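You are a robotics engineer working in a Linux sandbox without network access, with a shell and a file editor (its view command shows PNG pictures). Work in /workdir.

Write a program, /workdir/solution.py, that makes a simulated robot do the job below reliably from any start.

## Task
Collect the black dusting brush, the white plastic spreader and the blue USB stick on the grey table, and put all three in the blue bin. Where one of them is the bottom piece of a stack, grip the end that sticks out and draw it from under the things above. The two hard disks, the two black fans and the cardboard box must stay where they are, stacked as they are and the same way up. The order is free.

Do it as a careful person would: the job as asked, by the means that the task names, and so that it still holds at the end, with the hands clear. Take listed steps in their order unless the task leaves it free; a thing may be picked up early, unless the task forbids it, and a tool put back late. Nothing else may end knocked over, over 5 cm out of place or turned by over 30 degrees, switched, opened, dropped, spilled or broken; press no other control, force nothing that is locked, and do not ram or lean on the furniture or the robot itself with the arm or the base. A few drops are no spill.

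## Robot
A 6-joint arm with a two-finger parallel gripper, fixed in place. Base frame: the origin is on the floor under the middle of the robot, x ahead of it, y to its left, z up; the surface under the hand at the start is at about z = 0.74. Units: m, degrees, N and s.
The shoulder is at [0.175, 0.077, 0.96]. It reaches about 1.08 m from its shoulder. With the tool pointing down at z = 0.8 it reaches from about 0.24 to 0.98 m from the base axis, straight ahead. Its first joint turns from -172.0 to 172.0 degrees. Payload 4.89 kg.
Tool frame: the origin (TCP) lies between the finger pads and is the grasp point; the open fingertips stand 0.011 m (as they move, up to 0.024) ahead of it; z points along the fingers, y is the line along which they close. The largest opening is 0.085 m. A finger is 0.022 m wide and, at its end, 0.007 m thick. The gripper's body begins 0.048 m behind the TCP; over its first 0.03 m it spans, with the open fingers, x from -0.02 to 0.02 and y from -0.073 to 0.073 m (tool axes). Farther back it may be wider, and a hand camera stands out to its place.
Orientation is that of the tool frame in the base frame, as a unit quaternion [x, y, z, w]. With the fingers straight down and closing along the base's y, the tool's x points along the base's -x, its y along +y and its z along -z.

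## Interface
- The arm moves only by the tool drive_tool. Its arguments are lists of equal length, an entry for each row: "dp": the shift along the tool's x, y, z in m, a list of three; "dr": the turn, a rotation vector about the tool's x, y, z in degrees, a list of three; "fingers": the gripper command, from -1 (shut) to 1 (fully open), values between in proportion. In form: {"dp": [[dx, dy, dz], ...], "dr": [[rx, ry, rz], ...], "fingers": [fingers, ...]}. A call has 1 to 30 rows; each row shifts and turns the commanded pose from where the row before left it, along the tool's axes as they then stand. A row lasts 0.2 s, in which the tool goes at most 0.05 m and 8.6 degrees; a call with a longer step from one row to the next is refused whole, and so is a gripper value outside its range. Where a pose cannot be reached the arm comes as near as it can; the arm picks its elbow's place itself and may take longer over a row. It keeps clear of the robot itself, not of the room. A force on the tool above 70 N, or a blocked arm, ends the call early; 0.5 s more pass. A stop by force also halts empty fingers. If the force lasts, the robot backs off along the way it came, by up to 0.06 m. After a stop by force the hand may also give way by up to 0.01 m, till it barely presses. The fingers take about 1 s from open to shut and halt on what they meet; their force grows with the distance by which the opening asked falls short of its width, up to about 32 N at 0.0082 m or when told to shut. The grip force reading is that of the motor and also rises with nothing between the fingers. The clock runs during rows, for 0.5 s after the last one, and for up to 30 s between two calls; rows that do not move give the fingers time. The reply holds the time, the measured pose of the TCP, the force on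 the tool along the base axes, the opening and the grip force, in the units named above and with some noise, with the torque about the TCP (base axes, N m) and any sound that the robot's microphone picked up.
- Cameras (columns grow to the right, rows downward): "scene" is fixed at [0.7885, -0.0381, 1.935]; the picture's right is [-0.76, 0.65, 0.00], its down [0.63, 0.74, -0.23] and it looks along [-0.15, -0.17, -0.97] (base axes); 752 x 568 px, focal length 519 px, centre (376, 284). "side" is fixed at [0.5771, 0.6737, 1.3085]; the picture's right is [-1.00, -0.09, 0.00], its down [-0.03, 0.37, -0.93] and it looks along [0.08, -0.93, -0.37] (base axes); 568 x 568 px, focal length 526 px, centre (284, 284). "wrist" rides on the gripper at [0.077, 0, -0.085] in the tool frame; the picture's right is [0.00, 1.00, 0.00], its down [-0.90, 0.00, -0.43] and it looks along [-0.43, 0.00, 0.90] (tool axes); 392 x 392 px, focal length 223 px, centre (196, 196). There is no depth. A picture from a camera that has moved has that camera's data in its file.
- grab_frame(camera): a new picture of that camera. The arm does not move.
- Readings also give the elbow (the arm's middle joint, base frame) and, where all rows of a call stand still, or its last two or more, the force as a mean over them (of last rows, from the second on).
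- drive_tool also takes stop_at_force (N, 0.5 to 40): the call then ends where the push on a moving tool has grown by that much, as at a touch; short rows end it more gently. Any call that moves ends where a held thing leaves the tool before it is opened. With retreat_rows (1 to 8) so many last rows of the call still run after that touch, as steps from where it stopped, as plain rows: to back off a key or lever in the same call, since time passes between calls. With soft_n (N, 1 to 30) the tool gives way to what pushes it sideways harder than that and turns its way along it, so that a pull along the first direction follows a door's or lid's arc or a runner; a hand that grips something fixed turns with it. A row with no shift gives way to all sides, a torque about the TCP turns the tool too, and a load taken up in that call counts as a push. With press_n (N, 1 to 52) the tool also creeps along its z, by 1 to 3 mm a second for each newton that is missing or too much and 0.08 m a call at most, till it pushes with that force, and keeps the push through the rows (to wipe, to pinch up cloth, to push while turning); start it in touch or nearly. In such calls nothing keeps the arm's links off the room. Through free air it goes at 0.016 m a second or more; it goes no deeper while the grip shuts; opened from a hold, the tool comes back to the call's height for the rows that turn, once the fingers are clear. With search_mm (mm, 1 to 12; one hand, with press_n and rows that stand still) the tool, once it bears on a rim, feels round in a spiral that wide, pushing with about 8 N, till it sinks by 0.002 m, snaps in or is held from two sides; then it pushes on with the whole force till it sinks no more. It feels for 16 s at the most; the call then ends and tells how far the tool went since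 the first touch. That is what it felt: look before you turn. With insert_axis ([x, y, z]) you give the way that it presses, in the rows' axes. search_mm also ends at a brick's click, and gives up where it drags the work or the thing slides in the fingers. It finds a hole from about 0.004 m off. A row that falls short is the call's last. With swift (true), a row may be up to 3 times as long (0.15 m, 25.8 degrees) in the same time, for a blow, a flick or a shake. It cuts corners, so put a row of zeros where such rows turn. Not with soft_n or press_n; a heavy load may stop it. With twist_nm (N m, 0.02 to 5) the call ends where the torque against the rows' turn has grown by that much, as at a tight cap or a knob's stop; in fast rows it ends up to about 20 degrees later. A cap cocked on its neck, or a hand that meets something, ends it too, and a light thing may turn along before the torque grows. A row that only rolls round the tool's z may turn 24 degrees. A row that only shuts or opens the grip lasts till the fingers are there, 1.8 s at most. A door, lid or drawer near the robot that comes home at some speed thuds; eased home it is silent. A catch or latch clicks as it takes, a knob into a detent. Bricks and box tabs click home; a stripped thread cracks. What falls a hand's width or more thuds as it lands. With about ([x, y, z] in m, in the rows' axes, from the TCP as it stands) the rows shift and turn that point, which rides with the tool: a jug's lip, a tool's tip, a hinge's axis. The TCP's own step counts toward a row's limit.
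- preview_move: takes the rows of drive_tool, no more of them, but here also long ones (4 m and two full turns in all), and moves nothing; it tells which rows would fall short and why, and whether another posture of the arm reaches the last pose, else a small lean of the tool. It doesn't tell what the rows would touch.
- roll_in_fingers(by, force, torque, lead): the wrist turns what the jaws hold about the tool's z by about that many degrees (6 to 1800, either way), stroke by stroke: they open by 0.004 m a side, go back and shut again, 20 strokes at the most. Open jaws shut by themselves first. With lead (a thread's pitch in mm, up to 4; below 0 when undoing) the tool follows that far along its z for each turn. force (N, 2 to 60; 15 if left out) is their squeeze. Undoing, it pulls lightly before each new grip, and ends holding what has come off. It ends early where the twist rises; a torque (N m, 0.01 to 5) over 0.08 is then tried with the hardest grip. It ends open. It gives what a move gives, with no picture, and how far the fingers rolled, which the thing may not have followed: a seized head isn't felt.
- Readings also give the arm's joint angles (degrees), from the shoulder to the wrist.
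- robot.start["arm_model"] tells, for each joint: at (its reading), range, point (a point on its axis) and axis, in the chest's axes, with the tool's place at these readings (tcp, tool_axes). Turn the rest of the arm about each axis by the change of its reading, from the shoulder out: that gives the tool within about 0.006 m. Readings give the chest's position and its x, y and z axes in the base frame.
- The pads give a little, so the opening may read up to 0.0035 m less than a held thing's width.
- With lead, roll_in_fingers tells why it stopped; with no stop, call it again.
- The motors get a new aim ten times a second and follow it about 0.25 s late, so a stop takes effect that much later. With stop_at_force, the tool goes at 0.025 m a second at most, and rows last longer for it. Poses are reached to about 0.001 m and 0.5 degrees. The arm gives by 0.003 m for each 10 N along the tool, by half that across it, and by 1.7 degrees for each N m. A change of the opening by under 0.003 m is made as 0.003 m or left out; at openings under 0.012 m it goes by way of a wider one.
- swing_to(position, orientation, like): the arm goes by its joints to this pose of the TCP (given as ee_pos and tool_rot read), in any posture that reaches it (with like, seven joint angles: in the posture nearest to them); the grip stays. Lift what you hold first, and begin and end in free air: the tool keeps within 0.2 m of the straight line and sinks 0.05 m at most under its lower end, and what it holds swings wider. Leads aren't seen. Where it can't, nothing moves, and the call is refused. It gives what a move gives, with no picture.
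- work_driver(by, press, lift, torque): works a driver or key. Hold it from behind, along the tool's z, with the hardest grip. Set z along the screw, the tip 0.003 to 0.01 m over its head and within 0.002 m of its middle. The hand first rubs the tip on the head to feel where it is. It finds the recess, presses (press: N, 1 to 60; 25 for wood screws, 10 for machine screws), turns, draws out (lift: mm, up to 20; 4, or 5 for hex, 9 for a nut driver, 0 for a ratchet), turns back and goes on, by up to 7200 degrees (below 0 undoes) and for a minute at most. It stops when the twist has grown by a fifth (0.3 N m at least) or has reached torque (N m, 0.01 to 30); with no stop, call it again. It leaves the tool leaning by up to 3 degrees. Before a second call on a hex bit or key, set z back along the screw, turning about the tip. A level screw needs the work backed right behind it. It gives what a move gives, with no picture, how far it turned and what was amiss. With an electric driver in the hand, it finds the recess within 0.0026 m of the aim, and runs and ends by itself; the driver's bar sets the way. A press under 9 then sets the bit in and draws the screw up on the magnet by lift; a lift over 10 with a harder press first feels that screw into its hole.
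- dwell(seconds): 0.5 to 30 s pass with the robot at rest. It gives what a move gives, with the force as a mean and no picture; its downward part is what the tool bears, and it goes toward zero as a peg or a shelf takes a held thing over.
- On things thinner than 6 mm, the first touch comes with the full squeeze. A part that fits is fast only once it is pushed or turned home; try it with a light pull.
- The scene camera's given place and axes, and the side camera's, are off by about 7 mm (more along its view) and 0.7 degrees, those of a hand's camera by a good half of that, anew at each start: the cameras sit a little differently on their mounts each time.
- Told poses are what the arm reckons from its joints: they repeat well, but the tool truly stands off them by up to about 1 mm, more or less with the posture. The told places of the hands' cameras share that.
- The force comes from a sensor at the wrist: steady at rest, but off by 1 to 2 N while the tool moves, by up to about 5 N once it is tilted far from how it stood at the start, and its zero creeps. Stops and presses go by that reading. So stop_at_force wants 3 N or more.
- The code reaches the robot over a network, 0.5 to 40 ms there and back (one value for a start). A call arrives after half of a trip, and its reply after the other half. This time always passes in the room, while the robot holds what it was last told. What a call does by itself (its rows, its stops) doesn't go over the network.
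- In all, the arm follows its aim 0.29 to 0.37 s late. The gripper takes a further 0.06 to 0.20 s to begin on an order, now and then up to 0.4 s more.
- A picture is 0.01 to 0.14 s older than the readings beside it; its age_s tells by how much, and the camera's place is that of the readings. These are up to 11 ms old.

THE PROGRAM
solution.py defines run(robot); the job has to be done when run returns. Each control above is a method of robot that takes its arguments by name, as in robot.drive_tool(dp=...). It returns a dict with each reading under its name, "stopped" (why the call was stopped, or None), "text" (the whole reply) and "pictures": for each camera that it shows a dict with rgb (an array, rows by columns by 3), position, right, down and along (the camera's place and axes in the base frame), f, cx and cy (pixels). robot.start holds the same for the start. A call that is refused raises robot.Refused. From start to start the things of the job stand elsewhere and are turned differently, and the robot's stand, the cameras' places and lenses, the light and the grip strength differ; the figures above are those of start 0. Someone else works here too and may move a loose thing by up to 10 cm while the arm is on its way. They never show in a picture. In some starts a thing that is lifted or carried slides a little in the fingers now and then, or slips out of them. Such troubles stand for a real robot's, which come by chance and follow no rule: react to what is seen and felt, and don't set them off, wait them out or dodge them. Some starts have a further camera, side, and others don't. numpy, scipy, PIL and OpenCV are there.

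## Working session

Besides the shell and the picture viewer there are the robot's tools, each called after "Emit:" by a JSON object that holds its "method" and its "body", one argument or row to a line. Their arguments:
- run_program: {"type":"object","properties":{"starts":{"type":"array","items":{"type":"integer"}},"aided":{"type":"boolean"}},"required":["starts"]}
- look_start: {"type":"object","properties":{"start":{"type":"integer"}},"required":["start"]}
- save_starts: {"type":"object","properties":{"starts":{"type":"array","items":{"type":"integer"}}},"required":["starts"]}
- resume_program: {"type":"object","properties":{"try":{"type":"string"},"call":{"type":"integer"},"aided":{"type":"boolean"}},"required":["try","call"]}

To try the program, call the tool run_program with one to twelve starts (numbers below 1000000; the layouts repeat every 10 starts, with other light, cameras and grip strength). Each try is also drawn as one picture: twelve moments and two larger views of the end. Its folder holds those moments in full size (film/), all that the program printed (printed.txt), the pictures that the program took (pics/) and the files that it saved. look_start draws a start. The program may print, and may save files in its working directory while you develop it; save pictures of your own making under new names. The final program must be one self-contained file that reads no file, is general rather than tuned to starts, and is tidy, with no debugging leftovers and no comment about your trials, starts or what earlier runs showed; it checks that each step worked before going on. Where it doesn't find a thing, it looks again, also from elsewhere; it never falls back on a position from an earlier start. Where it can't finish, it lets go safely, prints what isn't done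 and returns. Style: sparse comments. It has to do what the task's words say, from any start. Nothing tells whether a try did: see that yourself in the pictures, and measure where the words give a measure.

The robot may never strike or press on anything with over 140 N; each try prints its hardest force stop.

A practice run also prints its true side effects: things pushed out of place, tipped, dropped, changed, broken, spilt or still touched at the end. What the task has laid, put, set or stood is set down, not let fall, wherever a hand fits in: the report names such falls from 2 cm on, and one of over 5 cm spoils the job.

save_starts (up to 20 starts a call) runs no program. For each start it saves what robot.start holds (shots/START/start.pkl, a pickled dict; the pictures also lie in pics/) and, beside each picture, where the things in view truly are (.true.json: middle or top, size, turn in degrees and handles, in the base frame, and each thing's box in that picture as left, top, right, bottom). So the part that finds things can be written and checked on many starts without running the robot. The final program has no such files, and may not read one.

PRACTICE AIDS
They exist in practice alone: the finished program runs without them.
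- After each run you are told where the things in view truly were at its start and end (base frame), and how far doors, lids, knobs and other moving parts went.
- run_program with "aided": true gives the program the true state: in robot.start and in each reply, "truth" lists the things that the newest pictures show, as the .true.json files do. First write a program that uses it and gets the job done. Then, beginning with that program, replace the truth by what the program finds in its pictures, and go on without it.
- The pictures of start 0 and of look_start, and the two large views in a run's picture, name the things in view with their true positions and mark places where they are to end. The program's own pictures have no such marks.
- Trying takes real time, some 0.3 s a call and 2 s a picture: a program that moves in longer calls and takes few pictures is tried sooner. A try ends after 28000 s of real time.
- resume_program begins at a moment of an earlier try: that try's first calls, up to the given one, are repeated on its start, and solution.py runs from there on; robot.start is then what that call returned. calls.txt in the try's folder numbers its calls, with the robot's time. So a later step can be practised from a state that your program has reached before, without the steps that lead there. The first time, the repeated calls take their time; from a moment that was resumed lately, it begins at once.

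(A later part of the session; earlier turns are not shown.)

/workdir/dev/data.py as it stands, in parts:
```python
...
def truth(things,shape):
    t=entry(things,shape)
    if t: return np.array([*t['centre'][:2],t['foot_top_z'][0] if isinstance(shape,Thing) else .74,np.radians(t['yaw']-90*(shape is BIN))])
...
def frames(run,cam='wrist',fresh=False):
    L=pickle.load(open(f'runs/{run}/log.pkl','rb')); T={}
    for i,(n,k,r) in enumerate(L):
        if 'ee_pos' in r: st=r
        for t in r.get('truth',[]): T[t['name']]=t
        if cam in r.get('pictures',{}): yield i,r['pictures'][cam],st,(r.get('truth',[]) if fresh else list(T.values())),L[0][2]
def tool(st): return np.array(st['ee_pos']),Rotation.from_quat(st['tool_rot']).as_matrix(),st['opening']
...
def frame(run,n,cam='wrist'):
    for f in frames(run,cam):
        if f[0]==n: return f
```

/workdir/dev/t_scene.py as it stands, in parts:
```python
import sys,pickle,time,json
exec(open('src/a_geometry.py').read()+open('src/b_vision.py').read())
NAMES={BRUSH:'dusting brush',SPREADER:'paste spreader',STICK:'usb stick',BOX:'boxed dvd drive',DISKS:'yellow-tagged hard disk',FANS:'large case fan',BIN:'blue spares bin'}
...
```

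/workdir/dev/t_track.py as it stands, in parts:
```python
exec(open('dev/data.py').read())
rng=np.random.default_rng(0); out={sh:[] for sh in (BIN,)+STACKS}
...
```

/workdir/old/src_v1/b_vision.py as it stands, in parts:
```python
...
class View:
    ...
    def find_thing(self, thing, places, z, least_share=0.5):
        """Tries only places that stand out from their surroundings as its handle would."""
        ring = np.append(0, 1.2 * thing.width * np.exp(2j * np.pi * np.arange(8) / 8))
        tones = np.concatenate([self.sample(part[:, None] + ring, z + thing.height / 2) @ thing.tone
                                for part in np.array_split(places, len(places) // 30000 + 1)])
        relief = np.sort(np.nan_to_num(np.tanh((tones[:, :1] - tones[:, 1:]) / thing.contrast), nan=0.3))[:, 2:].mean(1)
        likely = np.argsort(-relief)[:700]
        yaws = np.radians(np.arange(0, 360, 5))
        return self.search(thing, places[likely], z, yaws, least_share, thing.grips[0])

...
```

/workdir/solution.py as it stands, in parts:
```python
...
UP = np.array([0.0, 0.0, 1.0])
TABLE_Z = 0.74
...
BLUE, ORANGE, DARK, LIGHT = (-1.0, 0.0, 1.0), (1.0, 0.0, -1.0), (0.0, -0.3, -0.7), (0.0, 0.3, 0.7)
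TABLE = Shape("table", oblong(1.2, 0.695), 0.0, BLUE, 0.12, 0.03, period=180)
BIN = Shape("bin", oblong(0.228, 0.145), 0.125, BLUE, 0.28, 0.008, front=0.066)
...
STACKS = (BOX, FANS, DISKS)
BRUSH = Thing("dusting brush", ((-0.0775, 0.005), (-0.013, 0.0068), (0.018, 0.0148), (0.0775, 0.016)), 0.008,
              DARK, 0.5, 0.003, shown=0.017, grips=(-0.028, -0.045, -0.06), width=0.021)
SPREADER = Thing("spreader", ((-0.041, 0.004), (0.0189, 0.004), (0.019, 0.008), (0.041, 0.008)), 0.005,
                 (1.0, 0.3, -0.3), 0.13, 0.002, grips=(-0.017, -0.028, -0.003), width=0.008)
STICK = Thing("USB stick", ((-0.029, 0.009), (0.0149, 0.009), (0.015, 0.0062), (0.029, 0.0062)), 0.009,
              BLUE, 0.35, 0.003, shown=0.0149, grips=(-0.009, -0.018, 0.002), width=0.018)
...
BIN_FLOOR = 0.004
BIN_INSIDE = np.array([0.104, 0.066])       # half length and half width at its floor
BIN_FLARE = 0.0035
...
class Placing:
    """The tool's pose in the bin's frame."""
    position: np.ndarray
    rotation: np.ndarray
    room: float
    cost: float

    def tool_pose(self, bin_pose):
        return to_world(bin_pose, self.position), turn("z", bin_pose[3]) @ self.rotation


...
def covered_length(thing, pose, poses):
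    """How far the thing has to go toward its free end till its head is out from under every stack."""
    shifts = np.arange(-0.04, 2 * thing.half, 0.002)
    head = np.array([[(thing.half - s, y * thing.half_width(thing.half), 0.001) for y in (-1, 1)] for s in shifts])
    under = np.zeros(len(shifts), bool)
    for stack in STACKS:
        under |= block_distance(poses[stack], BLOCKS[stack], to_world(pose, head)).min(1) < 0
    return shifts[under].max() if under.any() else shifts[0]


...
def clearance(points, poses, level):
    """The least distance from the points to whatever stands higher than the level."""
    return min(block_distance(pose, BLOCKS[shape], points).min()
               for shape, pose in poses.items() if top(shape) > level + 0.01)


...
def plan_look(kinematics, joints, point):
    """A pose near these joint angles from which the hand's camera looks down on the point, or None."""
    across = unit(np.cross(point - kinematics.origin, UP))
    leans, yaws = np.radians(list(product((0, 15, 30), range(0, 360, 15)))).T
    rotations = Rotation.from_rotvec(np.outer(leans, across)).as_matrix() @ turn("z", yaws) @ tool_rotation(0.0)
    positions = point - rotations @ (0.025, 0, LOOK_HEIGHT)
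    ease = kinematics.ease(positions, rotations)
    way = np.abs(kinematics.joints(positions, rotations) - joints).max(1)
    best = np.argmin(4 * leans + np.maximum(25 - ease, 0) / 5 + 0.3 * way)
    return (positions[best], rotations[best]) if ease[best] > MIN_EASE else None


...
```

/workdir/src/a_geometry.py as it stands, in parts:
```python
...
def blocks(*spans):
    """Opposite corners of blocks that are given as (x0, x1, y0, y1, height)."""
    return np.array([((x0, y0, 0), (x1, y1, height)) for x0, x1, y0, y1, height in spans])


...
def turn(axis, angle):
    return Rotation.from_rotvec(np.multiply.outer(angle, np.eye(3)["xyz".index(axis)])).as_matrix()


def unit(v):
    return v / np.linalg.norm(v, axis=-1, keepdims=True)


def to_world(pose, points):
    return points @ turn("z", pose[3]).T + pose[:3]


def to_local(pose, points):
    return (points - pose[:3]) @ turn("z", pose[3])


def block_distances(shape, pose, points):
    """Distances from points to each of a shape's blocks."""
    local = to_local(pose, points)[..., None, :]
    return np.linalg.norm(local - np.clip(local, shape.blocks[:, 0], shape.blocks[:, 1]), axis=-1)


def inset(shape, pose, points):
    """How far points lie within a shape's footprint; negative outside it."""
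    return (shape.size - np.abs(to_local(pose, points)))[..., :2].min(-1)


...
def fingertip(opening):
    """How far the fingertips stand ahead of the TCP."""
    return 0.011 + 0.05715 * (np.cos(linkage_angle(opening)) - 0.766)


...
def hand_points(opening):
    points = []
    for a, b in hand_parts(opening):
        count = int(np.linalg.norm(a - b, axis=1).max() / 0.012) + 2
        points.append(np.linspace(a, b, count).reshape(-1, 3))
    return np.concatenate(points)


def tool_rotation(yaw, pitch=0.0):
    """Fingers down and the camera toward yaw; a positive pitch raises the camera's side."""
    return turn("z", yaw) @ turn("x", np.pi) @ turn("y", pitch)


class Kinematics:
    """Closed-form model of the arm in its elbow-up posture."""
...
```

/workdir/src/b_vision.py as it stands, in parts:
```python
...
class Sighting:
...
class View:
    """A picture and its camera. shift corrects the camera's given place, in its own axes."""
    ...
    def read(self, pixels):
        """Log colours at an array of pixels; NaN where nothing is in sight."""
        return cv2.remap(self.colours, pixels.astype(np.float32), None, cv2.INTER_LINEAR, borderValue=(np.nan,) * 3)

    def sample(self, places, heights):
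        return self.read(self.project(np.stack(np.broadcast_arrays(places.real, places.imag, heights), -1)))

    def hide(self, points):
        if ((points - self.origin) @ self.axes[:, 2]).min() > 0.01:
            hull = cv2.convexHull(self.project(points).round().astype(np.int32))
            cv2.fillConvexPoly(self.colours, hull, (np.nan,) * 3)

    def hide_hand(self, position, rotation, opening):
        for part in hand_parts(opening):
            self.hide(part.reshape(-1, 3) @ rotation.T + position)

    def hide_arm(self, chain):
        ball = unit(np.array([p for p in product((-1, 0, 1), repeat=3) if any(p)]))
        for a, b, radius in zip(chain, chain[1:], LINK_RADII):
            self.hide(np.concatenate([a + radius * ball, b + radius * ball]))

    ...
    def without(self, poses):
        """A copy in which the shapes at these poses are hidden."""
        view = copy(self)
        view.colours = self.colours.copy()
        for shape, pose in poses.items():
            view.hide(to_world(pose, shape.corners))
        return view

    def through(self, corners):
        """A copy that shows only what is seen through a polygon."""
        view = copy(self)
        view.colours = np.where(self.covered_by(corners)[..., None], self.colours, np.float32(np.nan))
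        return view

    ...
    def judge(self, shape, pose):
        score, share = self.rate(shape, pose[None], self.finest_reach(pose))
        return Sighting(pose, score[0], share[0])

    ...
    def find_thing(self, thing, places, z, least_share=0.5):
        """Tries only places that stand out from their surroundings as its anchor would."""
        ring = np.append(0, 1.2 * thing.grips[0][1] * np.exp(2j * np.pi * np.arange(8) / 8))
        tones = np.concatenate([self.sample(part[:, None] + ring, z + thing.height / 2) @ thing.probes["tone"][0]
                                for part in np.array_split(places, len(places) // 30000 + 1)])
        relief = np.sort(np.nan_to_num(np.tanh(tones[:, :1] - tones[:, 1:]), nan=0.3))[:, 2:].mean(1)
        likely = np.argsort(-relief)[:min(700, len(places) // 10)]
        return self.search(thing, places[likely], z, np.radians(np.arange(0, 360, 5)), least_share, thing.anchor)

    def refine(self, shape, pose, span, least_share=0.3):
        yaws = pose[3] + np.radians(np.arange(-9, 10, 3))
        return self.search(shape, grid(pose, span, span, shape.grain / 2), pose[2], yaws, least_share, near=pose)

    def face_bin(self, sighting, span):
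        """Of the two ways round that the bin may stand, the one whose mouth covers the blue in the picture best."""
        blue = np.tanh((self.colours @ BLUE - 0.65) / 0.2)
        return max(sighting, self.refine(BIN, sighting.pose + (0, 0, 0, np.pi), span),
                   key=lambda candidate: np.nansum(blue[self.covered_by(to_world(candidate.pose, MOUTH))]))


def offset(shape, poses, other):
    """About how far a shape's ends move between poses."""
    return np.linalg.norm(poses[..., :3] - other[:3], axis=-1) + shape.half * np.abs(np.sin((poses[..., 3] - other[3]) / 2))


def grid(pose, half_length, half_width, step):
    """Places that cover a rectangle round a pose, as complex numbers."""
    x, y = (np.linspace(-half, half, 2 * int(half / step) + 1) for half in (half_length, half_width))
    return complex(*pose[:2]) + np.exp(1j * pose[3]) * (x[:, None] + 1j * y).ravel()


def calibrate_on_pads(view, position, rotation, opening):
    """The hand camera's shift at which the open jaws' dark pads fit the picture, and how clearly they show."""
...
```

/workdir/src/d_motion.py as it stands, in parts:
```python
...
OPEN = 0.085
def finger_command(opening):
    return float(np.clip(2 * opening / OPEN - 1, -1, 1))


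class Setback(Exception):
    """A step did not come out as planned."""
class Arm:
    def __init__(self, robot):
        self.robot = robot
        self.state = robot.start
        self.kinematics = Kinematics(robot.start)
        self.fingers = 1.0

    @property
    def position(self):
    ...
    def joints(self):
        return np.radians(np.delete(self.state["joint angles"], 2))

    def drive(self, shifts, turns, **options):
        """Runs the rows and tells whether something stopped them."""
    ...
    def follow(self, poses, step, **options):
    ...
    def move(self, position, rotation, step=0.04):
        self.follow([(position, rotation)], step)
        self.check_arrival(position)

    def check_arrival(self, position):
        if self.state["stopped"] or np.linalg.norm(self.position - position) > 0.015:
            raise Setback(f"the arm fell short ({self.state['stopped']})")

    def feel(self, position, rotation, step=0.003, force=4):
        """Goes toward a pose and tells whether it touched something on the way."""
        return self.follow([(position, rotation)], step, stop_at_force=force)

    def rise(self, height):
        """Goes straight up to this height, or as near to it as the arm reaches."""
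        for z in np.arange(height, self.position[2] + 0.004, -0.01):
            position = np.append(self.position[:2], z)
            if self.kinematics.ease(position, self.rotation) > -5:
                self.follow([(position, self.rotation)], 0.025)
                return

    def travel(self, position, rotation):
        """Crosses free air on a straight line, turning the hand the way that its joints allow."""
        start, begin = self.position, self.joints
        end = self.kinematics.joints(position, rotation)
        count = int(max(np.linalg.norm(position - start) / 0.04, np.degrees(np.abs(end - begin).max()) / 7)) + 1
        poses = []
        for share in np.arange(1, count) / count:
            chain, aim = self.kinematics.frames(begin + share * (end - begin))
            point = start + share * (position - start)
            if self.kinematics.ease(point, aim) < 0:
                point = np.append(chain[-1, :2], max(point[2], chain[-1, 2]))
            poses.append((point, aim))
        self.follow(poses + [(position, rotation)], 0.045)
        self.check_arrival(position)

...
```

```bash
cd /workdir && cat > src/c_planning.py <<'EOF'


# ---------------------------------------------------------------- planning

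HOVER = BIN_RIM + 0.07          # of the TCP over the table, when it travels
SPREAD = 0.022                  # by which the jaws stand wider than a thing before they shut
RELEASE = 0.01                  # by which they open to let go
RAMP = np.radians(14)           # at which a thing is drawn from under a stack
ROOM = 0.013                    # clearance that is wanted round the hand
MIN_ROOM = 0.003
MIN_EASE = 5.0


@dataclass(frozen=True)
class Grip:
    """Fingers across a thing at a place along it; the camera is toward its head (side 1) or its free end (-1)."""
    thing: Thing
    place: float
    width: float
    side: int
    pitch: float

    @property
    def rotation(self):
        return tool_rotation(0.0 if self.side > 0 else np.pi, self.pitch)

    @property
    def position(self):
        # A leaning finger meets a thin thing with its lower corner.
        corner = 0.007 * np.clip(self.pitch / np.radians(15), -1, 1) * self.side
        tip = np.array([self.place + corner, 0, 0.0007 + 0.011 * abs(np.sin(self.pitch))])
        return tip - fingertip(self.width) * self.rotation[:, 2]

    def held_corners(self, position, rotation):
        return (self.thing.corners - self.position) @ self.rotation @ rotation.T + position


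@dataclass
class Pick:
    grip: Grip
    skew: float         # by which the shutting fingers turn the thing
    draw: float
    ramp: float
    cost: float
    opening: float = 0.0

    def turned(self, pose):
        centre = to_world(pose, np.array([self.grip.place, 0, 0]))
        yaw = pose[3] + self.skew
        return np.append(centre - self.grip.place * turn("z", yaw)[:, 0], yaw)

    def tool_poses(self, pose):
        """At the grip, with the free end raised round the head's tip, and after the pull."""
        pose, grip = self.turned(pose), self.grip
        pivot, tilt, spin = np.array([grip.thing.half, 0, 0]), turn("y", self.ramp), turn("z", pose[3])
        raised = pivot + tilt @ (grip.position - pivot)
        return [(to_world(pose, grip.position), spin @ grip.rotation),
                *[(to_world(pose, raised - (draw, 0, 0)), spin @ tilt @ grip.rotation) for draw in (0.0, self.draw)]]


@dataclass
class Placing:
    """The tool's pose in the bin's frame."""
    position: np.ndarray
    rotation: np.ndarray
    cost: float

    def tool_pose(self, bin_pose):
        return to_world(bin_pose, self.position), turn("z", bin_pose[3]) @ self.rotation


def above(position):
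    return np.append(position[:2], TABLE_Z + HOVER)


def shortfall(room):
    return (np.maximum(ROOM - room, 0) / 0.003) ** 2


def clearance(points, poses, level):
    """The least distance from the points to whatever stands higher than the level."""
    return min(block_distances(shape, pose, points)[:, pose[2] + shape.blocks[:, 1, 2] > level + 0.003].min(initial=1)
               for shape, pose in poses.items())


def path_ease(kinematics, path):
    positions, rotations = map(np.array, zip(*path, *[(above(position), rotation) for position, rotation in path]))
    return kinematics.ease(positions, rotations).min()


def covered_length(thing, pose, poses):
    """How far the thing has to go toward its free end till its head is out from under every stack."""
    shifts = np.arange(-0.04, 2 * thing.half, 0.002)
    head = to_world(pose, np.array([[(thing.half - s, y * thing.size[1], 0) for y in (-1, 1)] for s in shifts]))
    under = np.any([inset(stack, poses[stack], head).max(1) > 0 for stack in STACKS], axis=0)
    return shifts[under].max() if under.any() and pose[2] < TABLE_Z + 0.01 else shifts[0]


def pick_options(thing, pose, poses, failed):
    """All ways to grip the thing, each with its cost before the room round it is known."""
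    covered = covered_length(thing, pose, poses)
    draw = covered + 0.02 if covered > -0.015 else 0.0
    ramp = RAMP if covered > 0.008 else 0.0
    pitches = (0, 8, -8, 16, -16, 24, -24, 32, -32)
    skews = (0,) if ramp else (0, 15, -15, 30, -30, 45, -45)
    for (rank, (place, width)), side, pitch, skew in product(enumerate(thing.grips), (-1, 1), pitches, skews):
        cost = 3 * min(rank, 2) + (2 if ramp else 1) * (pitch / 20) ** 2 + (skew / 12) ** 2
        cost += sum(4 * (grip.place == place) + 2 * (grip.side == side) for grip in failed)
        grip = Grip(thing, place, width, side, np.radians(pitch))
        yield Pick(grip, np.radians(skew), 0.0 if skew else draw, ramp, cost)


def fit_pick(kinematics, pick, pose, poses):
    """Chooses the pick's opening and adds what little room or reach costs; tells whether it can be made at all."""
    grip, path = pick.grip, pick.tool_poses(pose)
    ease = path_ease(kinematics, path)
    if ease < MIN_EASE:
        return False
    if pick.skew and clearance(to_world(pick.turned(pose), grip.thing.spine), poses, pose[2] + 0.015) < grip.width / 3:
        return False
    across = (grip.width + 0.022 * abs(np.sin(pick.skew))) / np.cos(pick.skew)
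    for spread, cost in ((SPREAD, 0), (SPREAD / 2, 2)):
        pick.opening = round(across + spread, 3)
        openings = (pick.opening, grip.width, grip.width)
        points = np.concatenate([hand_points(w) @ r.T + p for w, (p, r) in zip(openings, path)])
        room = clearance(points, poses, pose[2])
        if room > MIN_ROOM and pick.opening < 0.075:
            pick.cost += cost + shortfall(room) + max(0, 15 - ease) / 5
            return True
    return False


def plan_pick(kinematics, thing, pose, poses, laid, failed):
    """The grip that serves best for both taking the thing and setting it down, or None."""
    best, least, placings = None, np.inf, {}
    for pick in sorted(pick_options(thing, pose, poses, failed), key=lambda option: option.cost):
        if pick.cost < least and fit_pick(kinematics, pick, pose, poses) and pick.cost < least:
            if pick.grip not in placings:
                placings[pick.grip] = plan_placing(kinematics, pick.grip, poses[BIN], laid)
            if placings[pick.grip] and pick.cost + placings[pick.grip].cost < least:
                best, least = pick, pick.cost + placings[pick.grip].cost
    return best


def plan_placing(kinematics, grip, bin_pose, laid):
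    """The best way to stand the held thing on the bin's floor, clear of the laid shapes' poses, or None."""
    thing = grip.thing
    points = np.concatenate([hand_points(grip.width + RELEASE) @ grip.rotation.T, thing.corners - grip.position])
    spine = thing.spine - grip.position
    others = [to_local(bin_pose, to_world(pose, shape.spine)) for shape, pose in laid]
    spins = turn("z", np.radians(np.arange(0, 360, 5)))
    shares = np.array(list(product(np.linspace(0, 1, 5), (0, 0.5, 1))))
    best = None
    for dip, roll in product(np.radians([0, 7, -7, 14, -14, 21, -21]), np.radians([0, 10, -10, 20, -20])):
        tilt = turn("y", dip) @ turn("x", roll)
        tilted = points @ tilt.T
        height = BIN_FLOOR - tilted[:, 2].min()
        fall = (spine.mean(0) @ tilt.T)[2] + height - BIN_FLOOR - thing.height / 2
        lean = np.degrees(np.arccos(-(tilt @ grip.rotation)[2, 2]))
        fixed = (fall / 0.006) ** 2 + (lean / 40) ** 2
        if fall > 0.015 or lean > 36 or (best and fixed > best.cost):
            continue
        tilted = tilted[tilted[:, 2] + height < BIN_RIM + 0.01] + height * UP
        walls = BIN_INSIDE + np.outer(tilted[:, 2] / BIN_RIM, (0, BIN_FLARE))
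        flat = (tilted @ spins.transpose(0, 2, 1))[..., :2]
        low, high = (-walls - flat).max(1), (walls - flat).min(1)
        room = ((high - low) / 2).min(1)
        fits = room > MIN_ROOM
        if not fits.any():
            continue
        keep = np.minimum(room[fits, None], (ROOM + 0.004, ROOM))
        low, high = low[fits] + keep, high[fits] - keep
        xy = low[:, None] + (high - low)[:, None] * shares
        positions = np.dstack([xy, np.full(xy.shape[:2], height)])
        turns = (spins[fits] @ tilt)[:, None]
        rotations = turn("z", bin_pose[3]) @ turns @ grip.rotation
        ease = np.minimum(*[kinematics.ease(to_world(bin_pose, positions + up * UP), rotations)
                            for up in (0, HOVER - height)])
        cost = fixed + shortfall(room[fits, None]) + np.maximum(20 - ease, 0) / 5 + 0.2 * np.abs(shares - 0.5).sum(1)
        lying = spine @ turns.swapaxes(-1, -2) + positions[:, :, None]
        for other in others:
            gaps = np.linalg.norm(lying[..., None, :2] - other[:, :2], axis=-1).min((-1, -2))
            apart = np.linalg.norm((lying.mean(-2) - other.mean(0))[..., :2], axis=-1)
            cost += np.clip(2 - gaps / 0.015, 0, 1.5) + np.maximum(0.07 - apart, 0) / 0.02
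        cost[ease < MIN_EASE] = np.inf
        i, j = np.unravel_index(cost.argmin(), cost.shape)
        if cost[i, j] < (best.cost if best else np.inf):
            best = Placing(positions[i, j], turns[i, 0] @ grip.rotation, cost[i, j])
    return best


def roomier_shift(thing, pose, poses, table):
    """A short slide that takes the thing away from what hems it in."""
    shifts = np.concatenate([reach * turn("z", np.radians(np.arange(0, 360, 15)))[..., 0]
                             for reach in (0.012, 0.024, 0.036, 0.048)])
    spines = to_world(pose, thing.spine) + shifts[:, None]
    cramp = (np.maximum(0.08 - inset(TABLE, table, spines), 0) ** 2).mean(1)
    for shape, other in poses.items():
        wanted = np.where(shape.blocks[:, 1, 2] + other[2] > pose[2] + 0.003, 0.025 + shape.blocks[:, 1, 2] / 2, 0)
        cramp += (np.maximum(wanted - block_distances(shape, other, spines), 0) ** 2).sum(-1).mean(1)
    return shifts[cramp.argmin()]


def plan_slide(kinematics, thing, pose, poses, shift):
    """A pose in which the shut fingers rest on the thing and have room for the shift, or None."""
    face = np.array(list(product(np.linspace(-0.011, 0.011, 7), (-0.006, 0, 0.006), [fingertip(0.0)])))
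    best, least = None, np.inf
    for (place, _), aside, yaw, pitch in product(thing.grips, (0, -0.007, 0.007), np.radians(np.arange(0, 360, 15)),
                                                 np.radians([0, 10, -10, 20, -20, 30, -30])):
        rotation = tool_rotation(yaw, pitch)
        tips = (face - face.mean(0)) @ rotation.T + (place, aside, 0)
        bearing = block_distances(thing, np.zeros(4), tips * (1, 1, 0)).min(1) == 0
        cost = (pitch / 0.3) ** 2 + 2 * bool(aside) + abs(place) / 0.03
        if cost > least or bearing.sum() < 3 or tips[bearing, 2].min() - tips[:, 2].min() > thing.height - 0.003:
            continue
        centre = np.array([place, aside, thing.height - tips[bearing, 2].min()])
        position, rotation = to_world(pose, centre - rotation @ face.mean(0)), turn("z", pose[3]) @ rotation
        if path_ease(kinematics, [(position, rotation), (position + shift, rotation)]) > MIN_EASE:
            points = hand_points(0.0) @ rotation.T + position
            room = clearance(np.concatenate([points, points + shift]), poses, pose[2] + 0.01)
            if room > MIN_ROOM / 2 and cost + shortfall(room) < least:
                best, least = (position, rotation), cost + shortfall(room)
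    return best


def plan_route(kinematics, start, goal, poses, table):
    """A point to pass, so that what is carried stays well over the table and wide of the stacks."""
    places = grid(table, *TABLE.size[:2], 0.04)
    vias = np.vstack([np.column_stack([places.real, places.imag, np.full(len(places), goal[2])]), (start + goal) / 2])
    cost = 0
    for end in (start, goal):
        points = np.linspace(end, vias, 12)
        reach = np.linalg.norm((points - kinematics.origin)[..., :2], axis=-1)
        nearness = [1 + inset(shape, poses[shape], points) / 0.07 for shape in (BIN, *STACKS)]
        nearness += [1.5 - inset(TABLE, table, points) / 0.08, (0.33 - reach) / 0.03, (reach - 0.86) / 0.03]
        cost += np.linalg.norm(vias - end, axis=1) * (1 + 4 * np.clip(nearness, 0, 1.5).sum(0).mean(0))
    return vias[cost.argmin()]


def plan_look(kinematics, joints, point):
    """A pose near these joint angles from which the hand's camera looks down on the point, or None."""
    across = unit(np.cross(point - kinematics.origin, UP))
    leans, yaws = np.radians(list(product((0, 8, 16, 24, 32), range(0, 360, 15)))).T
    rotations = Rotation.from_rotvec(np.outer(leans, across)).as_matrix() @ turn("z", yaws) @ tool_rotation(0.0)
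    positions = point - rotations @ (0.035, 0, 0.3)
    slant = np.linalg.norm((positions + rotations @ (0.077, 0, -0.085) - point)[:, :2], axis=1)
    ease = kinematics.ease(positions, rotations)
    way = np.abs(kinematics.joints(positions, rotations) - joints).max(1)
    best = np.argmin(2 * leans + 20 * slant + np.maximum(20 - ease, 0) / 5 + 0.3 * way + 100 * (ease < MIN_EASE))
    return (positions[best], rotations[best]) if ease[best] > MIN_EASE else None
EOF
python3 - <<'EOF'
s=open('src/d_motion.py').read()
s=s.replace("        self.fingers = 1.0\n","        self.fingers = 1.0\n        self.grip = None\n")
a=s.index("    def travel("); 
s=s[:a]+'''    def travel(self, position, rotation, via=None):
        """Crosses free air on straight lines, turning the hand the way that its joints allow."""
        corners = np.array([self.position, (self.position + position) / 2 if via is None else via, position])
        lengths = np.append(0, np.linalg.norm(np.diff(corners, axis=0), axis=1).cumsum())
        begin, end = self.joints, self.kinematics.joints(position, rotation)
        count = int(max(lengths[-1] / 0.04, np.degrees(np.abs(end - begin).max()) / 7)) + 1
        poses = []
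        for share in np.arange(1, count) / count:
            chain, aim = self.kinematics.frames(begin + share * (end - begin))
            point = np.array([np.interp(share * lengths[-1], lengths, values) for values in corners.T])
            if self.kinematics.ease(point, aim) < 0:
                point = np.append(chain[-1, :2], max(point[2], chain[-1, 2]))
            poses.append((point, aim))
        self.follow(poses + [(position, rotation)], 0.045)
        self.check_arrival(position)

    def set_jaws(self, opening):
        self.fingers = finger_command(opening)
        self.drive(np.zeros((1, 3)), np.zeros((1, 3)))

    def holds(self):
        return self.grip is not None and self.opening > 0.003

    def check_hold(self):
        if not self.holds():
            raise Setback("it is not in the fingers")

    def release(self):
        self.grip = None
        self.set_jaws(self.opening + RELEASE)

    def look_at(self, point):
        """Brings the hand's camera high over a point, and tells whether it could."""
        pose = plan_look(self.kinematics, self.joints, point)
        if pose:
            self.travel(*pose)
        return bool(pose)
'''
s=s.replace('''    def rise(self, height):
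        """Goes straight up to this height, or as near to it as the arm reaches."""
        for z in np.arange(height, self.position[2] + 0.004, -0.01):''','''    def rise(self):
        """Goes straight up to the height of travel, or as near to it as the arm reaches."""
        for z in np.arange(TABLE_Z + HOVER, self.position[2] + 0.004, -0.01):''')
open('src/d_motion.py','w').write(s)
EOF
cat > src/e_room.py <<'EOF'


# ---------------------------------------------------------------- the room

FIXTURES = (BIN, *STACKS)
CLEAR = 0.66        # the score from which a fixture's fit is believed
LIKELY = 0.58       # the score from which a thing's fit is worth a closer look


def best_of(sightings):
    return max(sightings, key=lambda sighting: sighting.score, default=Sighting(np.zeros(4), -1.0, 0.0))


class Room:
    """Where the table, the bin and the stacks stand, kept up to date by looking."""

    def __init__(self, arm):
        self.arm = arm
        self.shift, self.pad_fit = np.zeros(3), 0.3
        self.table = None
        self.afar = {}          # poses as the scene camera has them
        self.poses = {}         # the same, corrected by the hand's camera
        self.checked = set()

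    def in_bin(self, pose):
        return inset(BIN, self.poses[BIN], pose[:3]) > 0 and pose[2] > TABLE_Z

    def view(self, camera):
        arm = self.arm
        picture = arm.robot.grab_frame(camera=camera)["pictures"][camera]
        view = View(picture)
        if camera == "scene":
            view.hide_arm(arm.kinematics.frames(arm.joints)[0])
        else:
            if arm.opening > 0.08:
                shift, fit = calibrate_on_pads(view, arm.position, arm.rotation, arm.opening)
                if fit > self.pad_fit:
                    self.shift, self.pad_fit = shift, fit
            view = View(picture, self.shift)
        view.hide_hand(arm.position, arm.rotation, arm.opening)
        if arm.holds():
            view.hide(arm.grip.held_corners(arm.position, arm.rotation))
        return view

    def places(self, shape):
        return grid(self.table, *(TABLE.size[:2] - max(shape.size[:2].min(), 0.02)), shape.grain)

    def look_over(self):
        """Takes a scene picture and searches it for whatever is unknown or no longer where it was."""
        view = self.view("scene")
        if self.table is None:
            sighting = view.find(TABLE, grid(np.zeros(4), 1.2, 1.2, TABLE.grain), TABLE_Z)
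            if sighting.score < 0.4:
                return view
            self.table = sighting.pose
        for shape in FIXTURES:
            needed = CLEAR
            if shape in self.afar:
                before = view.judge(shape, self.afar[shape])
                if before.share < 0.4 or before.score > 0.55:
                    continue
                needed = max(CLEAR, before.score + 0.2)
            others = {other: pose for other, pose in self.afar.items() if other is not shape}
            sighting = view.without(others).find(shape, self.places(shape), TABLE_Z)
            if sighting.score > needed:
                self.afar[shape] = self.poses[shape] = sighting.pose
                self.checked.discard(shape)
        return view

    def look_close(self):
        """Takes a picture from the hand and corrects the poses of what it shows well."""
        view = self.view("wrist")
        for shape, pose in self.poses.items():
            known = shape in self.checked
            if (known or shape is not BIN) and view.judge(shape, pose).share > 0.33:
                sighting = view.refine(shape, pose, 0.012 if known else 0.04)
                if sighting.score > 0.76:
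                    self.poses[shape] = sighting.pose
                    self.checked.add(shape)
                elif shape is BIN and sighting.score < 0.55:
                    self.checked.discard(BIN)
        return view

    def check_bin(self):
        """Looks down on the bin to learn just where it stands and which end is its low front."""
        for span in (0.045, 0.12):
            if not self.arm.look_at(self.poses[BIN][:3]):
                raise Setback("the bin is out of reach")
            view = self.view("wrist")
            sighting = view.face_bin(view.refine(BIN, self.poses[BIN], span, 0.6), 0.045)
            if sighting.score > CLEAR:
                self.poses[BIN] = sighting.pose
                self.checked.add(BIN)
                return
        raise Setback("the bin is not where it was seen")

    def lookouts(self):
        """Points all over the reachable part of the table."""
        bearings = np.radians(np.arange(-90, 91, 30))
        for radius, turns in ((0.45, bearings), (0.75, bearings[::-1])):
            for rotation in turn("z", turns):
                point = np.append((self.arm.kinematics.origin + radius * rotation[:, 0])[:2], TABLE_Z)
                if rotation[0, 0] > 0.7 if self.table is None else inset(TABLE, self.table, point) > -0.05:
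                    yield point

    def survey(self):
        """Looks, with the arm in other places if need be, till the bin and all stacks are known."""
        view = self.look_over()
        for point in self.lookouts():
            if len(self.poses) == len(FIXTURES):
                break
            if self.arm.look_at(point):
                view = self.look_over()
        if len(self.poses) < len(FIXTURES):
            raise Setback("not seen: " + ", ".join(shape.name for shape in FIXTURES if shape not in self.poses))
        return view

    def spot_from_afar(self, view, thing):
        """The thing on the table, in a scene picture."""
        sighting = view.without(self.afar).find_thing(thing, self.places(thing), TABLE_Z)
        nearest = min(self.afar, key=lambda shape: np.linalg.norm(self.afar[shape][:2] - sighting.pose[:2]))
        sighting.pose[:2] += self.poses[nearest][:2] - self.afar[nearest][:2]
        return sighting

    def spot(self, view, thing, on_stacks):
        """The thing on the table or in the bin, else perhaps on top of a stack, in a picture from the hand."""
        sightings = [view.without(self.poses).find_thing(thing, self.places(thing), TABLE_Z)]
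        inside = view.through(to_world(self.poses[BIN], MOUTH))
        floor = grid(self.poses[BIN], *BIN_INSIDE, 0.002)
        floor = floor[inside.sample(floor[None], TABLE_Z + 2 * BIN_FLOOR)[0] @ BLUE < 0.22]
        if len(floor) > 3:
            sightings.append(inside.find_thing(ON_BLUE[thing], floor, TABLE_Z + BIN_FLOOR, 0.7))
        if on_stacks and best_of(sightings).score < thing.clear:
            for stack in STACKS:
                top = grid(self.poses[stack], *stack.size[:2], thing.grain)
                sighting = view.without({BIN: self.poses[BIN]}).find_thing(thing, top, TABLE_Z + stack.height, 0.9)
                if sighting.score > thing.clear:
                    sightings.append(sighting)
        return best_of(sightings)
EOF
cat > src/f_job.py <<'EOF'


# ---------------------------------------------------------------- the job

TRIES = 14


class Job:
    def __init__(self, robot):
        self.arm = Arm(robot)
        self.room = Room(self.arm)
        self.setbacks = (Setback, robot.Refused)
        self.seen = {}          # where each thing was last seen
        self.laid = set()       # the things that were set down in the bin
        self.lifted_at = None   # the tool's pose where what it holds left the ground

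    def obstacles(self, thing):
        return {**self.room.poses, **{other: pose for other, pose in self.seen.items() if other is not thing}}

    def taken_floor(self):
        return [(thing, pose) for thing, pose in self.seen.items() if self.room.in_bin(pose)]

    def prepare(self):
        room = self.room
        if BIN not in room.checked:
            view = room.survey()
            for thing in set(THINGS) - set(self.seen):
                sighting = room.spot_from_afar(view, thing)
                if sighting.score > thing.clear:
                    self.seen[thing] = sighting.pose
            room.check_bin()

    def places_to_look(self, thing, hint):
        """Points at which to look for a thing, the likeliest first."""
        def scene_tip():
            sighting = room.spot_from_afar(room.look_over(), thing)
            return [sighting.pose[:3]] if sighting.score > LIKELY else []

        room = self.room
        if hint is not None:
            yield hint
        yield from scene_tip()
        yield room.poses[BIN][:3]
        if hint is not None:
            yield from hint + 0.13 * turn("z", np.arange(4) * np.pi / 2)[..., 0]
        for point in room.lookouts():
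            yield point
            yield from scene_tip()

    def look_for(self, thing, point, on_stacks):
        room = self.room
        if inset(BIN, room.poses[BIN], point) > 0:
            point = room.poses[BIN][:3]
        if not self.arm.look_at(np.append(point[:2], TABLE_Z)):
            return best_of([])
        return room.spot(room.look_close(), thing, on_stacks)

    def find(self, thing, hint):
        """Looks from ever new places till the thing shows clearly; else gives its likeliest pose, or None."""
        sightings, looked = [], []
        for point in self.places_to_look(thing, hint):
            if any(np.linalg.norm((point - before)[:2]) < 0.03 for before in looked):
                continue
            sighting = self.look_for(thing, point, bool(looked))
            looked.append(point)
            if sighting.score > LIKELY and np.linalg.norm((sighting.pose[:3] - point)[:2]) > 0.08:
                sighting = self.look_for(thing, sighting.pose[:3], True)
            sightings.append(sighting)
            expected = thing in self.laid and self.room.in_bin(sighting.pose)
            if sighting.score > (LIKELY if expected else thing.clear):
                break
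        best = best_of(sightings)
        return best.pose if best.score > LIKELY else None

    def come_down(self, position, rotation):
        """Goes over a pose and down till just short of it."""
        arm = self.arm
        arm.travel(above(position), rotation)
        if arm.feel(position + 0.016 * UP, rotation, 0.005, 6):
            raise Setback("the hand met something on its way down")

    def slide_clear(self, thing, pose):
        """Presses the shut fingers on a thing that leaves them no room, and slides it to where they have some."""
        arm, poses = self.arm, self.obstacles(thing)
        shift = roomier_shift(thing, pose, poses, self.room.table)
        start = plan_slide(arm.kinematics, thing, pose, poses, shift)
        if not start or covered_length(thing, pose, poses) > 0.008:
            raise Setback("the hand has no room to take it")
        position, rotation = start
        arm.set_jaws(0.0)
        self.come_down(position, rotation)
        if not arm.feel(position - 0.01 * UP, rotation, 0.002):
            raise Setback("the fingers did not come down on it")
        arm.follow([(arm.position + shift, rotation)], 0.004, press_n=4)

    def take(self, pick, pose, trust):
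        """Grips the thing, draws it out and lifts it. With trust, it goes on where the last look is unclear."""
        arm, room, grip, thing = self.arm, self.room, pick.grip, pick.grip.thing
        arm.fingers = finger_command(pick.opening)
        self.come_down(*pick.tool_poses(pose)[0])
        if room.in_bin(pose):
            sighting = room.view("wrist").refine(ON_BLUE[thing], pose, 0.008)
        else:
            lower = {shape: at for shape, at in room.poses.items() if at[2] + shape.height > pose[2] + 0.003}
            sighting = room.view("wrist").without(lower).refine(thing, pose, 0.01)
        if sighting.score > LIKELY and offset(thing, sighting.pose, pose) < 0.012:
            pose = sighting.pose
        elif not trust:
            raise Setback("it is no longer between the fingers")
        position, rotation = pick.tool_poses(pose)[0]
        arm.move(position + 0.016 * UP, rotation, 0.005)
        touched = arm.feel(position - 0.009 * UP, rotation, 0.002)
        # The fingertips advance as they shut.
        advance = (fingertip(arm.opening) - fingertip(grip.width)) * rotation[2, 2]
        error = arm.position[2] + advance + 0.0008 - position[2]
        if not touched or error > (0.012 if trust else 0.004):
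            raise Setback("the fingers did not come down beside it")
        gripped, raised, drawn = pick.tool_poses(pose + (0, 0, error, 0))
        arm.move(*gripped)
        arm.grip, self.lifted_at = grip, gripped
        arm.set_jaws(0.0)
        arm.check_hold()
        if arm.opening > grip.width + 0.008:
            raise Setback("it sits askew in the fingers")
        if pick.ramp:
            arm.move(*raised, 0.004)
            arm.check_hold()
        if pick.draw:
            # A brisk pull leaves what lies on top behind, where a slow one takes it along.
            arm.move(*drawn, 0.045 if pick.ramp else 0.01)
            self.lifted_at = drawn
        arm.rise()
        arm.check_hold()

    def carry(self, position, rotation):
        arm, room = self.arm, self.room
        goal = above(position)
        arm.travel(goal, rotation, plan_route(arm.kinematics, arm.position, goal, room.poses, room.table))

    def lower_into_bin(self):
        """Brings the held thing to rest on the bin's floor."""
        arm, room = self.arm, self.room
        self.prepare()
        placing = plan_placing(arm.kinematics, arm.grip, room.poses[BIN], self.taken_floor())
        if not placing:
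            raise Setback("the hand finds no way into the bin")
        self.carry(*placing.tool_pose(room.poses[BIN]))
        room.look_close()
        if BIN not in room.checked:
            raise Setback("the bin has moved")
        position, rotation = placing.tool_pose(room.poses[BIN])
        arm.move(position + (BIN_RIM + 0.015) * UP, rotation)
        for force in (4, 6):
            arm.check_hold()
            if arm.feel(position - 0.01 * UP, rotation, 0.005, force) and arm.position[2] - position[2] < 0.02:
                return
        arm.check_hold()
        room.checked.discard(BIN)
        raise Setback("it did not come to rest on the bin's floor")

    def put(self):
        arm, thing = self.arm, self.arm.grip.thing
        for left in (2, 1, 0):
            try:
                self.lower_into_bin()
                break
            except self.setbacks:
                if not (left and arm.holds()):
                    raise
                arm.rise()
                arm.check_hold()
        arm.release()
        self.laid.add(thing)

    def clear_hand(self):
        """Sets whatever is still held back where it was lifted, and raises the open hand."""
        arm = self.arm
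        if arm.holds():
            position, rotation = self.lifted_at
            try:
                if np.linalg.norm(arm.position - position) > 0.05:
                    arm.rise()
                    self.carry(position, rotation)
            except self.setbacks:
                pass
            if arm.holds():
                arm.feel(np.append(arm.position[:2], TABLE_Z), arm.rotation, 0.005)
            arm.release()
        arm.grip = None
        arm.rise()
        if arm.fingers < 1:
            arm.set_jaws(OPEN)

    def collect(self, thing):
        """Works till the thing is seen in the bin where it was set down; else tells what went wrong."""
        arm, room = self.arm, self.room
        hint, failed, trouble = None, [], "it keeps getting away"
        for _ in range(TRIES):
            try:
                self.prepare()
                pose = self.find(thing, self.seen[thing][:3] if hint is None and thing in self.seen else hint)
                if pose is None:
                    return "it is nowhere to be seen"
                if thing not in self.seen or offset(thing, pose, self.seen[thing]) > 0.01:
                    failed = []
                self.seen[thing] = pose
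                if thing in self.laid and room.in_bin(pose):
                    return None
                self.laid.discard(thing)
                pick = plan_pick(arm.kinematics, thing, pose, self.obstacles(thing), self.taken_floor(), failed)
                if pick:
                    trust = bool(failed) or room.in_bin(pose)
                    failed.append(pick.grip)
                    self.take(pick, pose, trust)
                    self.put()
                else:
                    self.slide_clear(thing, pose)
            except self.setbacks as setback:
                trouble = str(setback)
                print(f"{thing.name}: {trouble}")
            hint = self.lifted_at[0] if arm.holds() else arm.position
            self.clear_hand()
        return trouble


def run(robot):
    job = Job(robot)
    troubles = {thing: job.collect(thing) for thing in THINGS}
    for thing, trouble in troubles.items():
        if trouble:
            print(f"Not done: the {thing.name} has not been set down in the bin: {trouble}.")
    if not any(troubles.values()):
        print("Done: the USB stick, the spreader and the brush lie in the bin.")
EOF
python3 - <<'EOF'
s=open('src/b_vision.py').read()
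s=s.replace("np.argsort(-relief)[:min(700, len(places) // 10)]","np.argsort(-relief)[:700]")
open('src/b_vision.py','w').write(s)
EOF
cat > dev/t_plan.py <<'EOF'
exec(open('dev/data.py').read())
for i in range(10):
    s=pickle.load(open(f'shots/{i}/start.pkl','rb')); K=Kinematics(s); T=json.load(open(f'shots/{i}/pics/000_scene.true.json'))['things']
    poses={sh:truth(T,sh) for sh in FIXTURES}; b=poses[BIN]; laid=[]; o=[]
    for th in THINGS:
        t=time.time(); pose=truth(T,th); p=plan_pick(K,th,pose,poses,laid,[]); pl=plan_placing(K,p.grip,b,laid); g=p.grip
        Ro=pl.rotation@g.rotation.T; c=pl.position-Ro@g.position; ypr=Rotation.from_matrix(Ro).as_euler("ZYX",degrees=True)
        o.append(f'{th.name[:3]} {g.place} {g.side:+d} p{np.degrees(g.pitch):.0f} c{p.cost:.1f}+{pl.cost:.1f} {np.round(c[:2]*1e3)} {np.round(ypr)} {time.time()-t:.1f}s')
        laid.append((th,np.append(to_world(b,c*(1,1,0))+(0,0,.004),b[3]+np.radians(ypr[0]))))
    print(i,' | '.join(o).replace('. ',' ').replace('.]',']').replace('  ',' '))
EOF
python3 dev/t_plan.py
```

```text
0 USB -0.009 -1 p16 c0.6+0.7 [-15 -15] [45 7 -0] 0.5s | spr -0.017 -1 p8 c0.3+1.8 [42 14] [-45  7 10] 0.8s | dus -0.028 +1 p8 c0.2+9.9 [-22 10] [-150  0 -20] 2.8s
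1 USB -0.009 -1 p16 c0.6+0.8 [-15 20] [-110  7  0] 0.7s | spr -0.017 -1 p16 c1.3+3.1 [19 -3] [-115  7  10] 2.1s | dus -0.028 +1 p8 c0.2+12.6 [22 10] [-30  0 20] 2.9s
2 USB -0.009 -1 p16 c0.6+0.7 [ 4 21] [-100  7  0] 0.5s | spr -0.017 -1 p8 c0.3+2.0 [-57 17] [-140  0 -20] 0.9s | dus -0.028 -1 p8 c0.2+9.1 [-11  3] [-145  0 -10] 2.9s
3 USB -0.009 -1 p16 c0.6+0.7 [-15 -15] [45 7 -0] 0.5s | spr -0.017 -1 p8 c0.3+1.2 [47 22] [-35  0 20] 0.7s | dus -0.028 -1 p8 c0.2+7.7 [-17 -3] [145  0 10] 2.6s
4 USB -0.009 -1 p16 c0.6+0.7 [-2 22] [-85  7  0] 0.5s | spr -0.017 -1 p8 c0.3+2.1 [57 17] [-40  0 20] 0.8s | dus -0.028 -1 p8 c0.2+8.4 [11 3] [-35  0 10] 2.8s
5 USB -0.009 -1 p16 c0.6+0.7 [-15 -15] [45 7 -0] 0.5s | spr -0.017 -1 p8 c0.3+1.3 [ 55 -22] [ 35  0 -20] 0.7s | dus -0.028 -1 p8 c0.2+8.1 [17 -3] [ 35  0 -10] 2.6s
6 USB -0.009 -1 p16 c0.6+0.7 [-13 -15] [50 7 0] 0.5s | spr -0.017 -1 p8 c0.3+1.2 [55 22] [-35  0 20] 0.7s | dus -0.028 -1 p8 c0.2+7.6 [-17 -3] [145  0 10] 2.6s
7 USB -0.009 -1 p16 c0.6+1.4 [ 2 14] [-80  7 -10] 0.8s | spr -0.017 -1 p16 c1.3+3.4 [56 25] [-35  0 20] 2.2s | dus -0.028 +1 p8 c0.2+11.3 [-11 10] [-150  0 -20] 3.0s
8 USB -0.009 -1 p16 c0.6+0.7 [ 7 -20] [110  7 -0] 0.6s | spr -0.017 -1 p8 c0.3+1.6 [55 22] [-35  0 20] 0.8s | dus -0.028 -1 p8 c0.2+7.7 [-24 -3] [145  0 10] 2.8s
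9 USB -0.009 -1 p16 c0.6+0.7 [ 2 -22] [95 7 0] 0.5s | spr -0.017 -1 p8 c0.3+2.1 [-57 -17] [140  0 20] 0.9s | dus -0.028 -1 p24 c1.4+7.4 [27 -2] [145  0  0] 1.9s
```

```bash
cd /workdir && wc -l src/*.py && cat > dev/t_inbin.py <<'EOF'
exec(open('dev/data.py').read())
th={'u':STICK,'s':SPREADER,'b':BRUSH}[sys.argv[1]]; N=int(sys.argv[2]); rng=np.random.default_rng(1); res=[]; t0=time.time()
for n in range(N):
    i=n%10; s=pickle.load(open(f'shots/{i}/start.pkl','rb')); K=Kinematics(s); T=json.load(open(f'shots/{i}/pics/000_scene.true.json'))['things']
    poses={sh:truth(T,sh) for sh in FIXTURES}; b=poses[BIN]; table=np.array([*b[:2],.74,0]); laid=[]
    for o in THINGS[:THINGS.index(th)]:
        g=Grip(o,*o.grips[0],-1,.2); pl=plan_placing(K,g,b,laid); Ro=pl.rotation@g.rotation.T; c=pl.position-Ro@g.position
        laid.append((o,np.append(to_world(b,c*(1,1,0))+(0,0,.004),b[3]+np.arctan2(Ro[1,0],Ro[0,0])))); poses[o]=laid[-1][1]
    while True:
        l=np.array([*rng.uniform(-1,1,2)*BIN_INSIDE,.004,rng.uniform(-np.pi,np.pi)])
        if (np.abs(to_world(l,th.corners)[:,:2])<BIN_INSIDE).all(): break
    pose=np.append(to_world(b,l[:3]),b[3]+l[3]); out='fail'
    for k in range(4):
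        p=plan_pick(K,th,pose,poses,laid+[(th,pose)],[])
        if p: out=f'{k}:c{p.cost:.0f}s{np.degrees(p.skew):.0f}'; break
        sh=roomier_shift(th,pose,poses,table)
        if not plan_slide(K,th,pose,poses,sh): out=f'NOSLIDE{k}'; break
        pose=pose+np.append(sh,0)
    e=to_local(b,pose[:3])
    res.append(out+(f'(L{i} {l[0]*1e3:.0f},{l[1]*1e3:.0f},{np.degrees(l[3]):.0f}->{e[0]*1e3:.0f},{e[1]*1e3:.0f})' if out[0] in 'fN' else ''))
print(th.name,' '.join(res),round(time.time()-t0))
EOF
(python3 dev/t_inbin.py u 30 & python3 dev/t_inbin.py s 30; wait; python3 dev/t_inbin.py b 30)
```

```text
  261 src/a_geometry.py
  173 src/b_vision.py
  250 src/c_planning.py
  119 src/d_motion.py
  139 src/e_room.py
  233 src/f_job.py
 1175 total
USB stick 1:c13s15 NOSLIDE0(L1 -62,-31,90->-62,-31) 1:c26s-30 1:c29s45 1:c19s-30 0:c8s-30 0:c2s0 NOSLIDE0(L7 -59,18,110->-59,18) 0:c35s45 NOSLIDE0(L9 -70,-16,-66->-70,-16) 1:c9s-15 NOSLIDE0(L1 47,20,-25->47,20) NOSLIDE0(L2 76,17,112->76,17) 0:c11s30 NOSLIDE0(L4 -89,-32,95->-89,-32) 0:c23s-30 0:c10s-15 NOSLIDE0(L7 -39,-25,28->-39,-25) 1:c12s-15 0:c18s15 0:c6s0 1:c14s0 NOSLIDE0(L2 -65,-14,-97->-65,-14) 1:c22s-45 0:c19s30 0:c15s-15 0:c3s-15 fail(L7 -25,1,-174->22,-1) 0:c15s-15 1:c8s0 25
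spreader 1:c21s-30 NOSLIDE0(L1 -46,-45,169->-46,-45) 1:c19s0 0:c7s0 0:c20s30 1:c8s0 0:c14s-15 NOSLIDE0(L7 76,17,112->76,17) 0:c6s15 0:c21s-15 0:c7s0 NOSLIDE0(L1 -39,-25,28->-39,-25) 0:c24s-15 0:c9s15 0:c10s-15 NOSLIDE0(L5 -65,-14,-97->-65,-14) 0:c30s45 NOSLIDE0(L7 -40,-14,159->-40,-14) 0:c4s-15 1:c15s30 0:c14s-15 fail(L1 -29,34,-170->34,-0) 2:c32s45 0:c10s0 NOSLIDE0(L4 15,-45,163->15,-45) 1:c15s30 1:c6s0 fail(L7 8,-6,165->8,-6) 0:c14s30 0:c9s30 39
dusting brush fail(L0 -16,22,-16->24,1) NOSLIDE0(L1 -25,1,-174->-25,1) fail(L2 -11,-17,-8->20,-5) fail(L3 8,-6,165->6,-1) fail(L4 -0,-10,27->10,-1) fail(L5 5,-3,15->2,6) fail(L6 26,-0,-167->3,6) NOSLIDE0(L7 -21,-20,171->-21,-20) fail(L8 -13,13,-0->8,-6) 1:c14s0 fail(L0 19,0,-166->19,0) fail(L1 3,38,179->22,2) fail(L2 25,-7,-157->4,-1) fail(L3 -3,-2,167->21,-1) fail(L4 17,5,-29->21,1) 0:c14s0 fail(L6 -0,11,12->20,-1) fail(L7 15,-6,-177->15,-6) fail(L8 26,11,177->19,-2) 1:c18s30 fail(L0 21,-36,-178->2,3) fail(L1 -1,4,-177->23,2) fail(L2 -14,2,163->21,-1) fail(L3 -15,36,179->21,3) fail(L4 -3,5,163->9,-4) 0:c21s15 fail(L6 -26,27,-160->4,5) 1:c18s0 0:c20s0 fail(L9 13,-31,-0->31,2) 167
```

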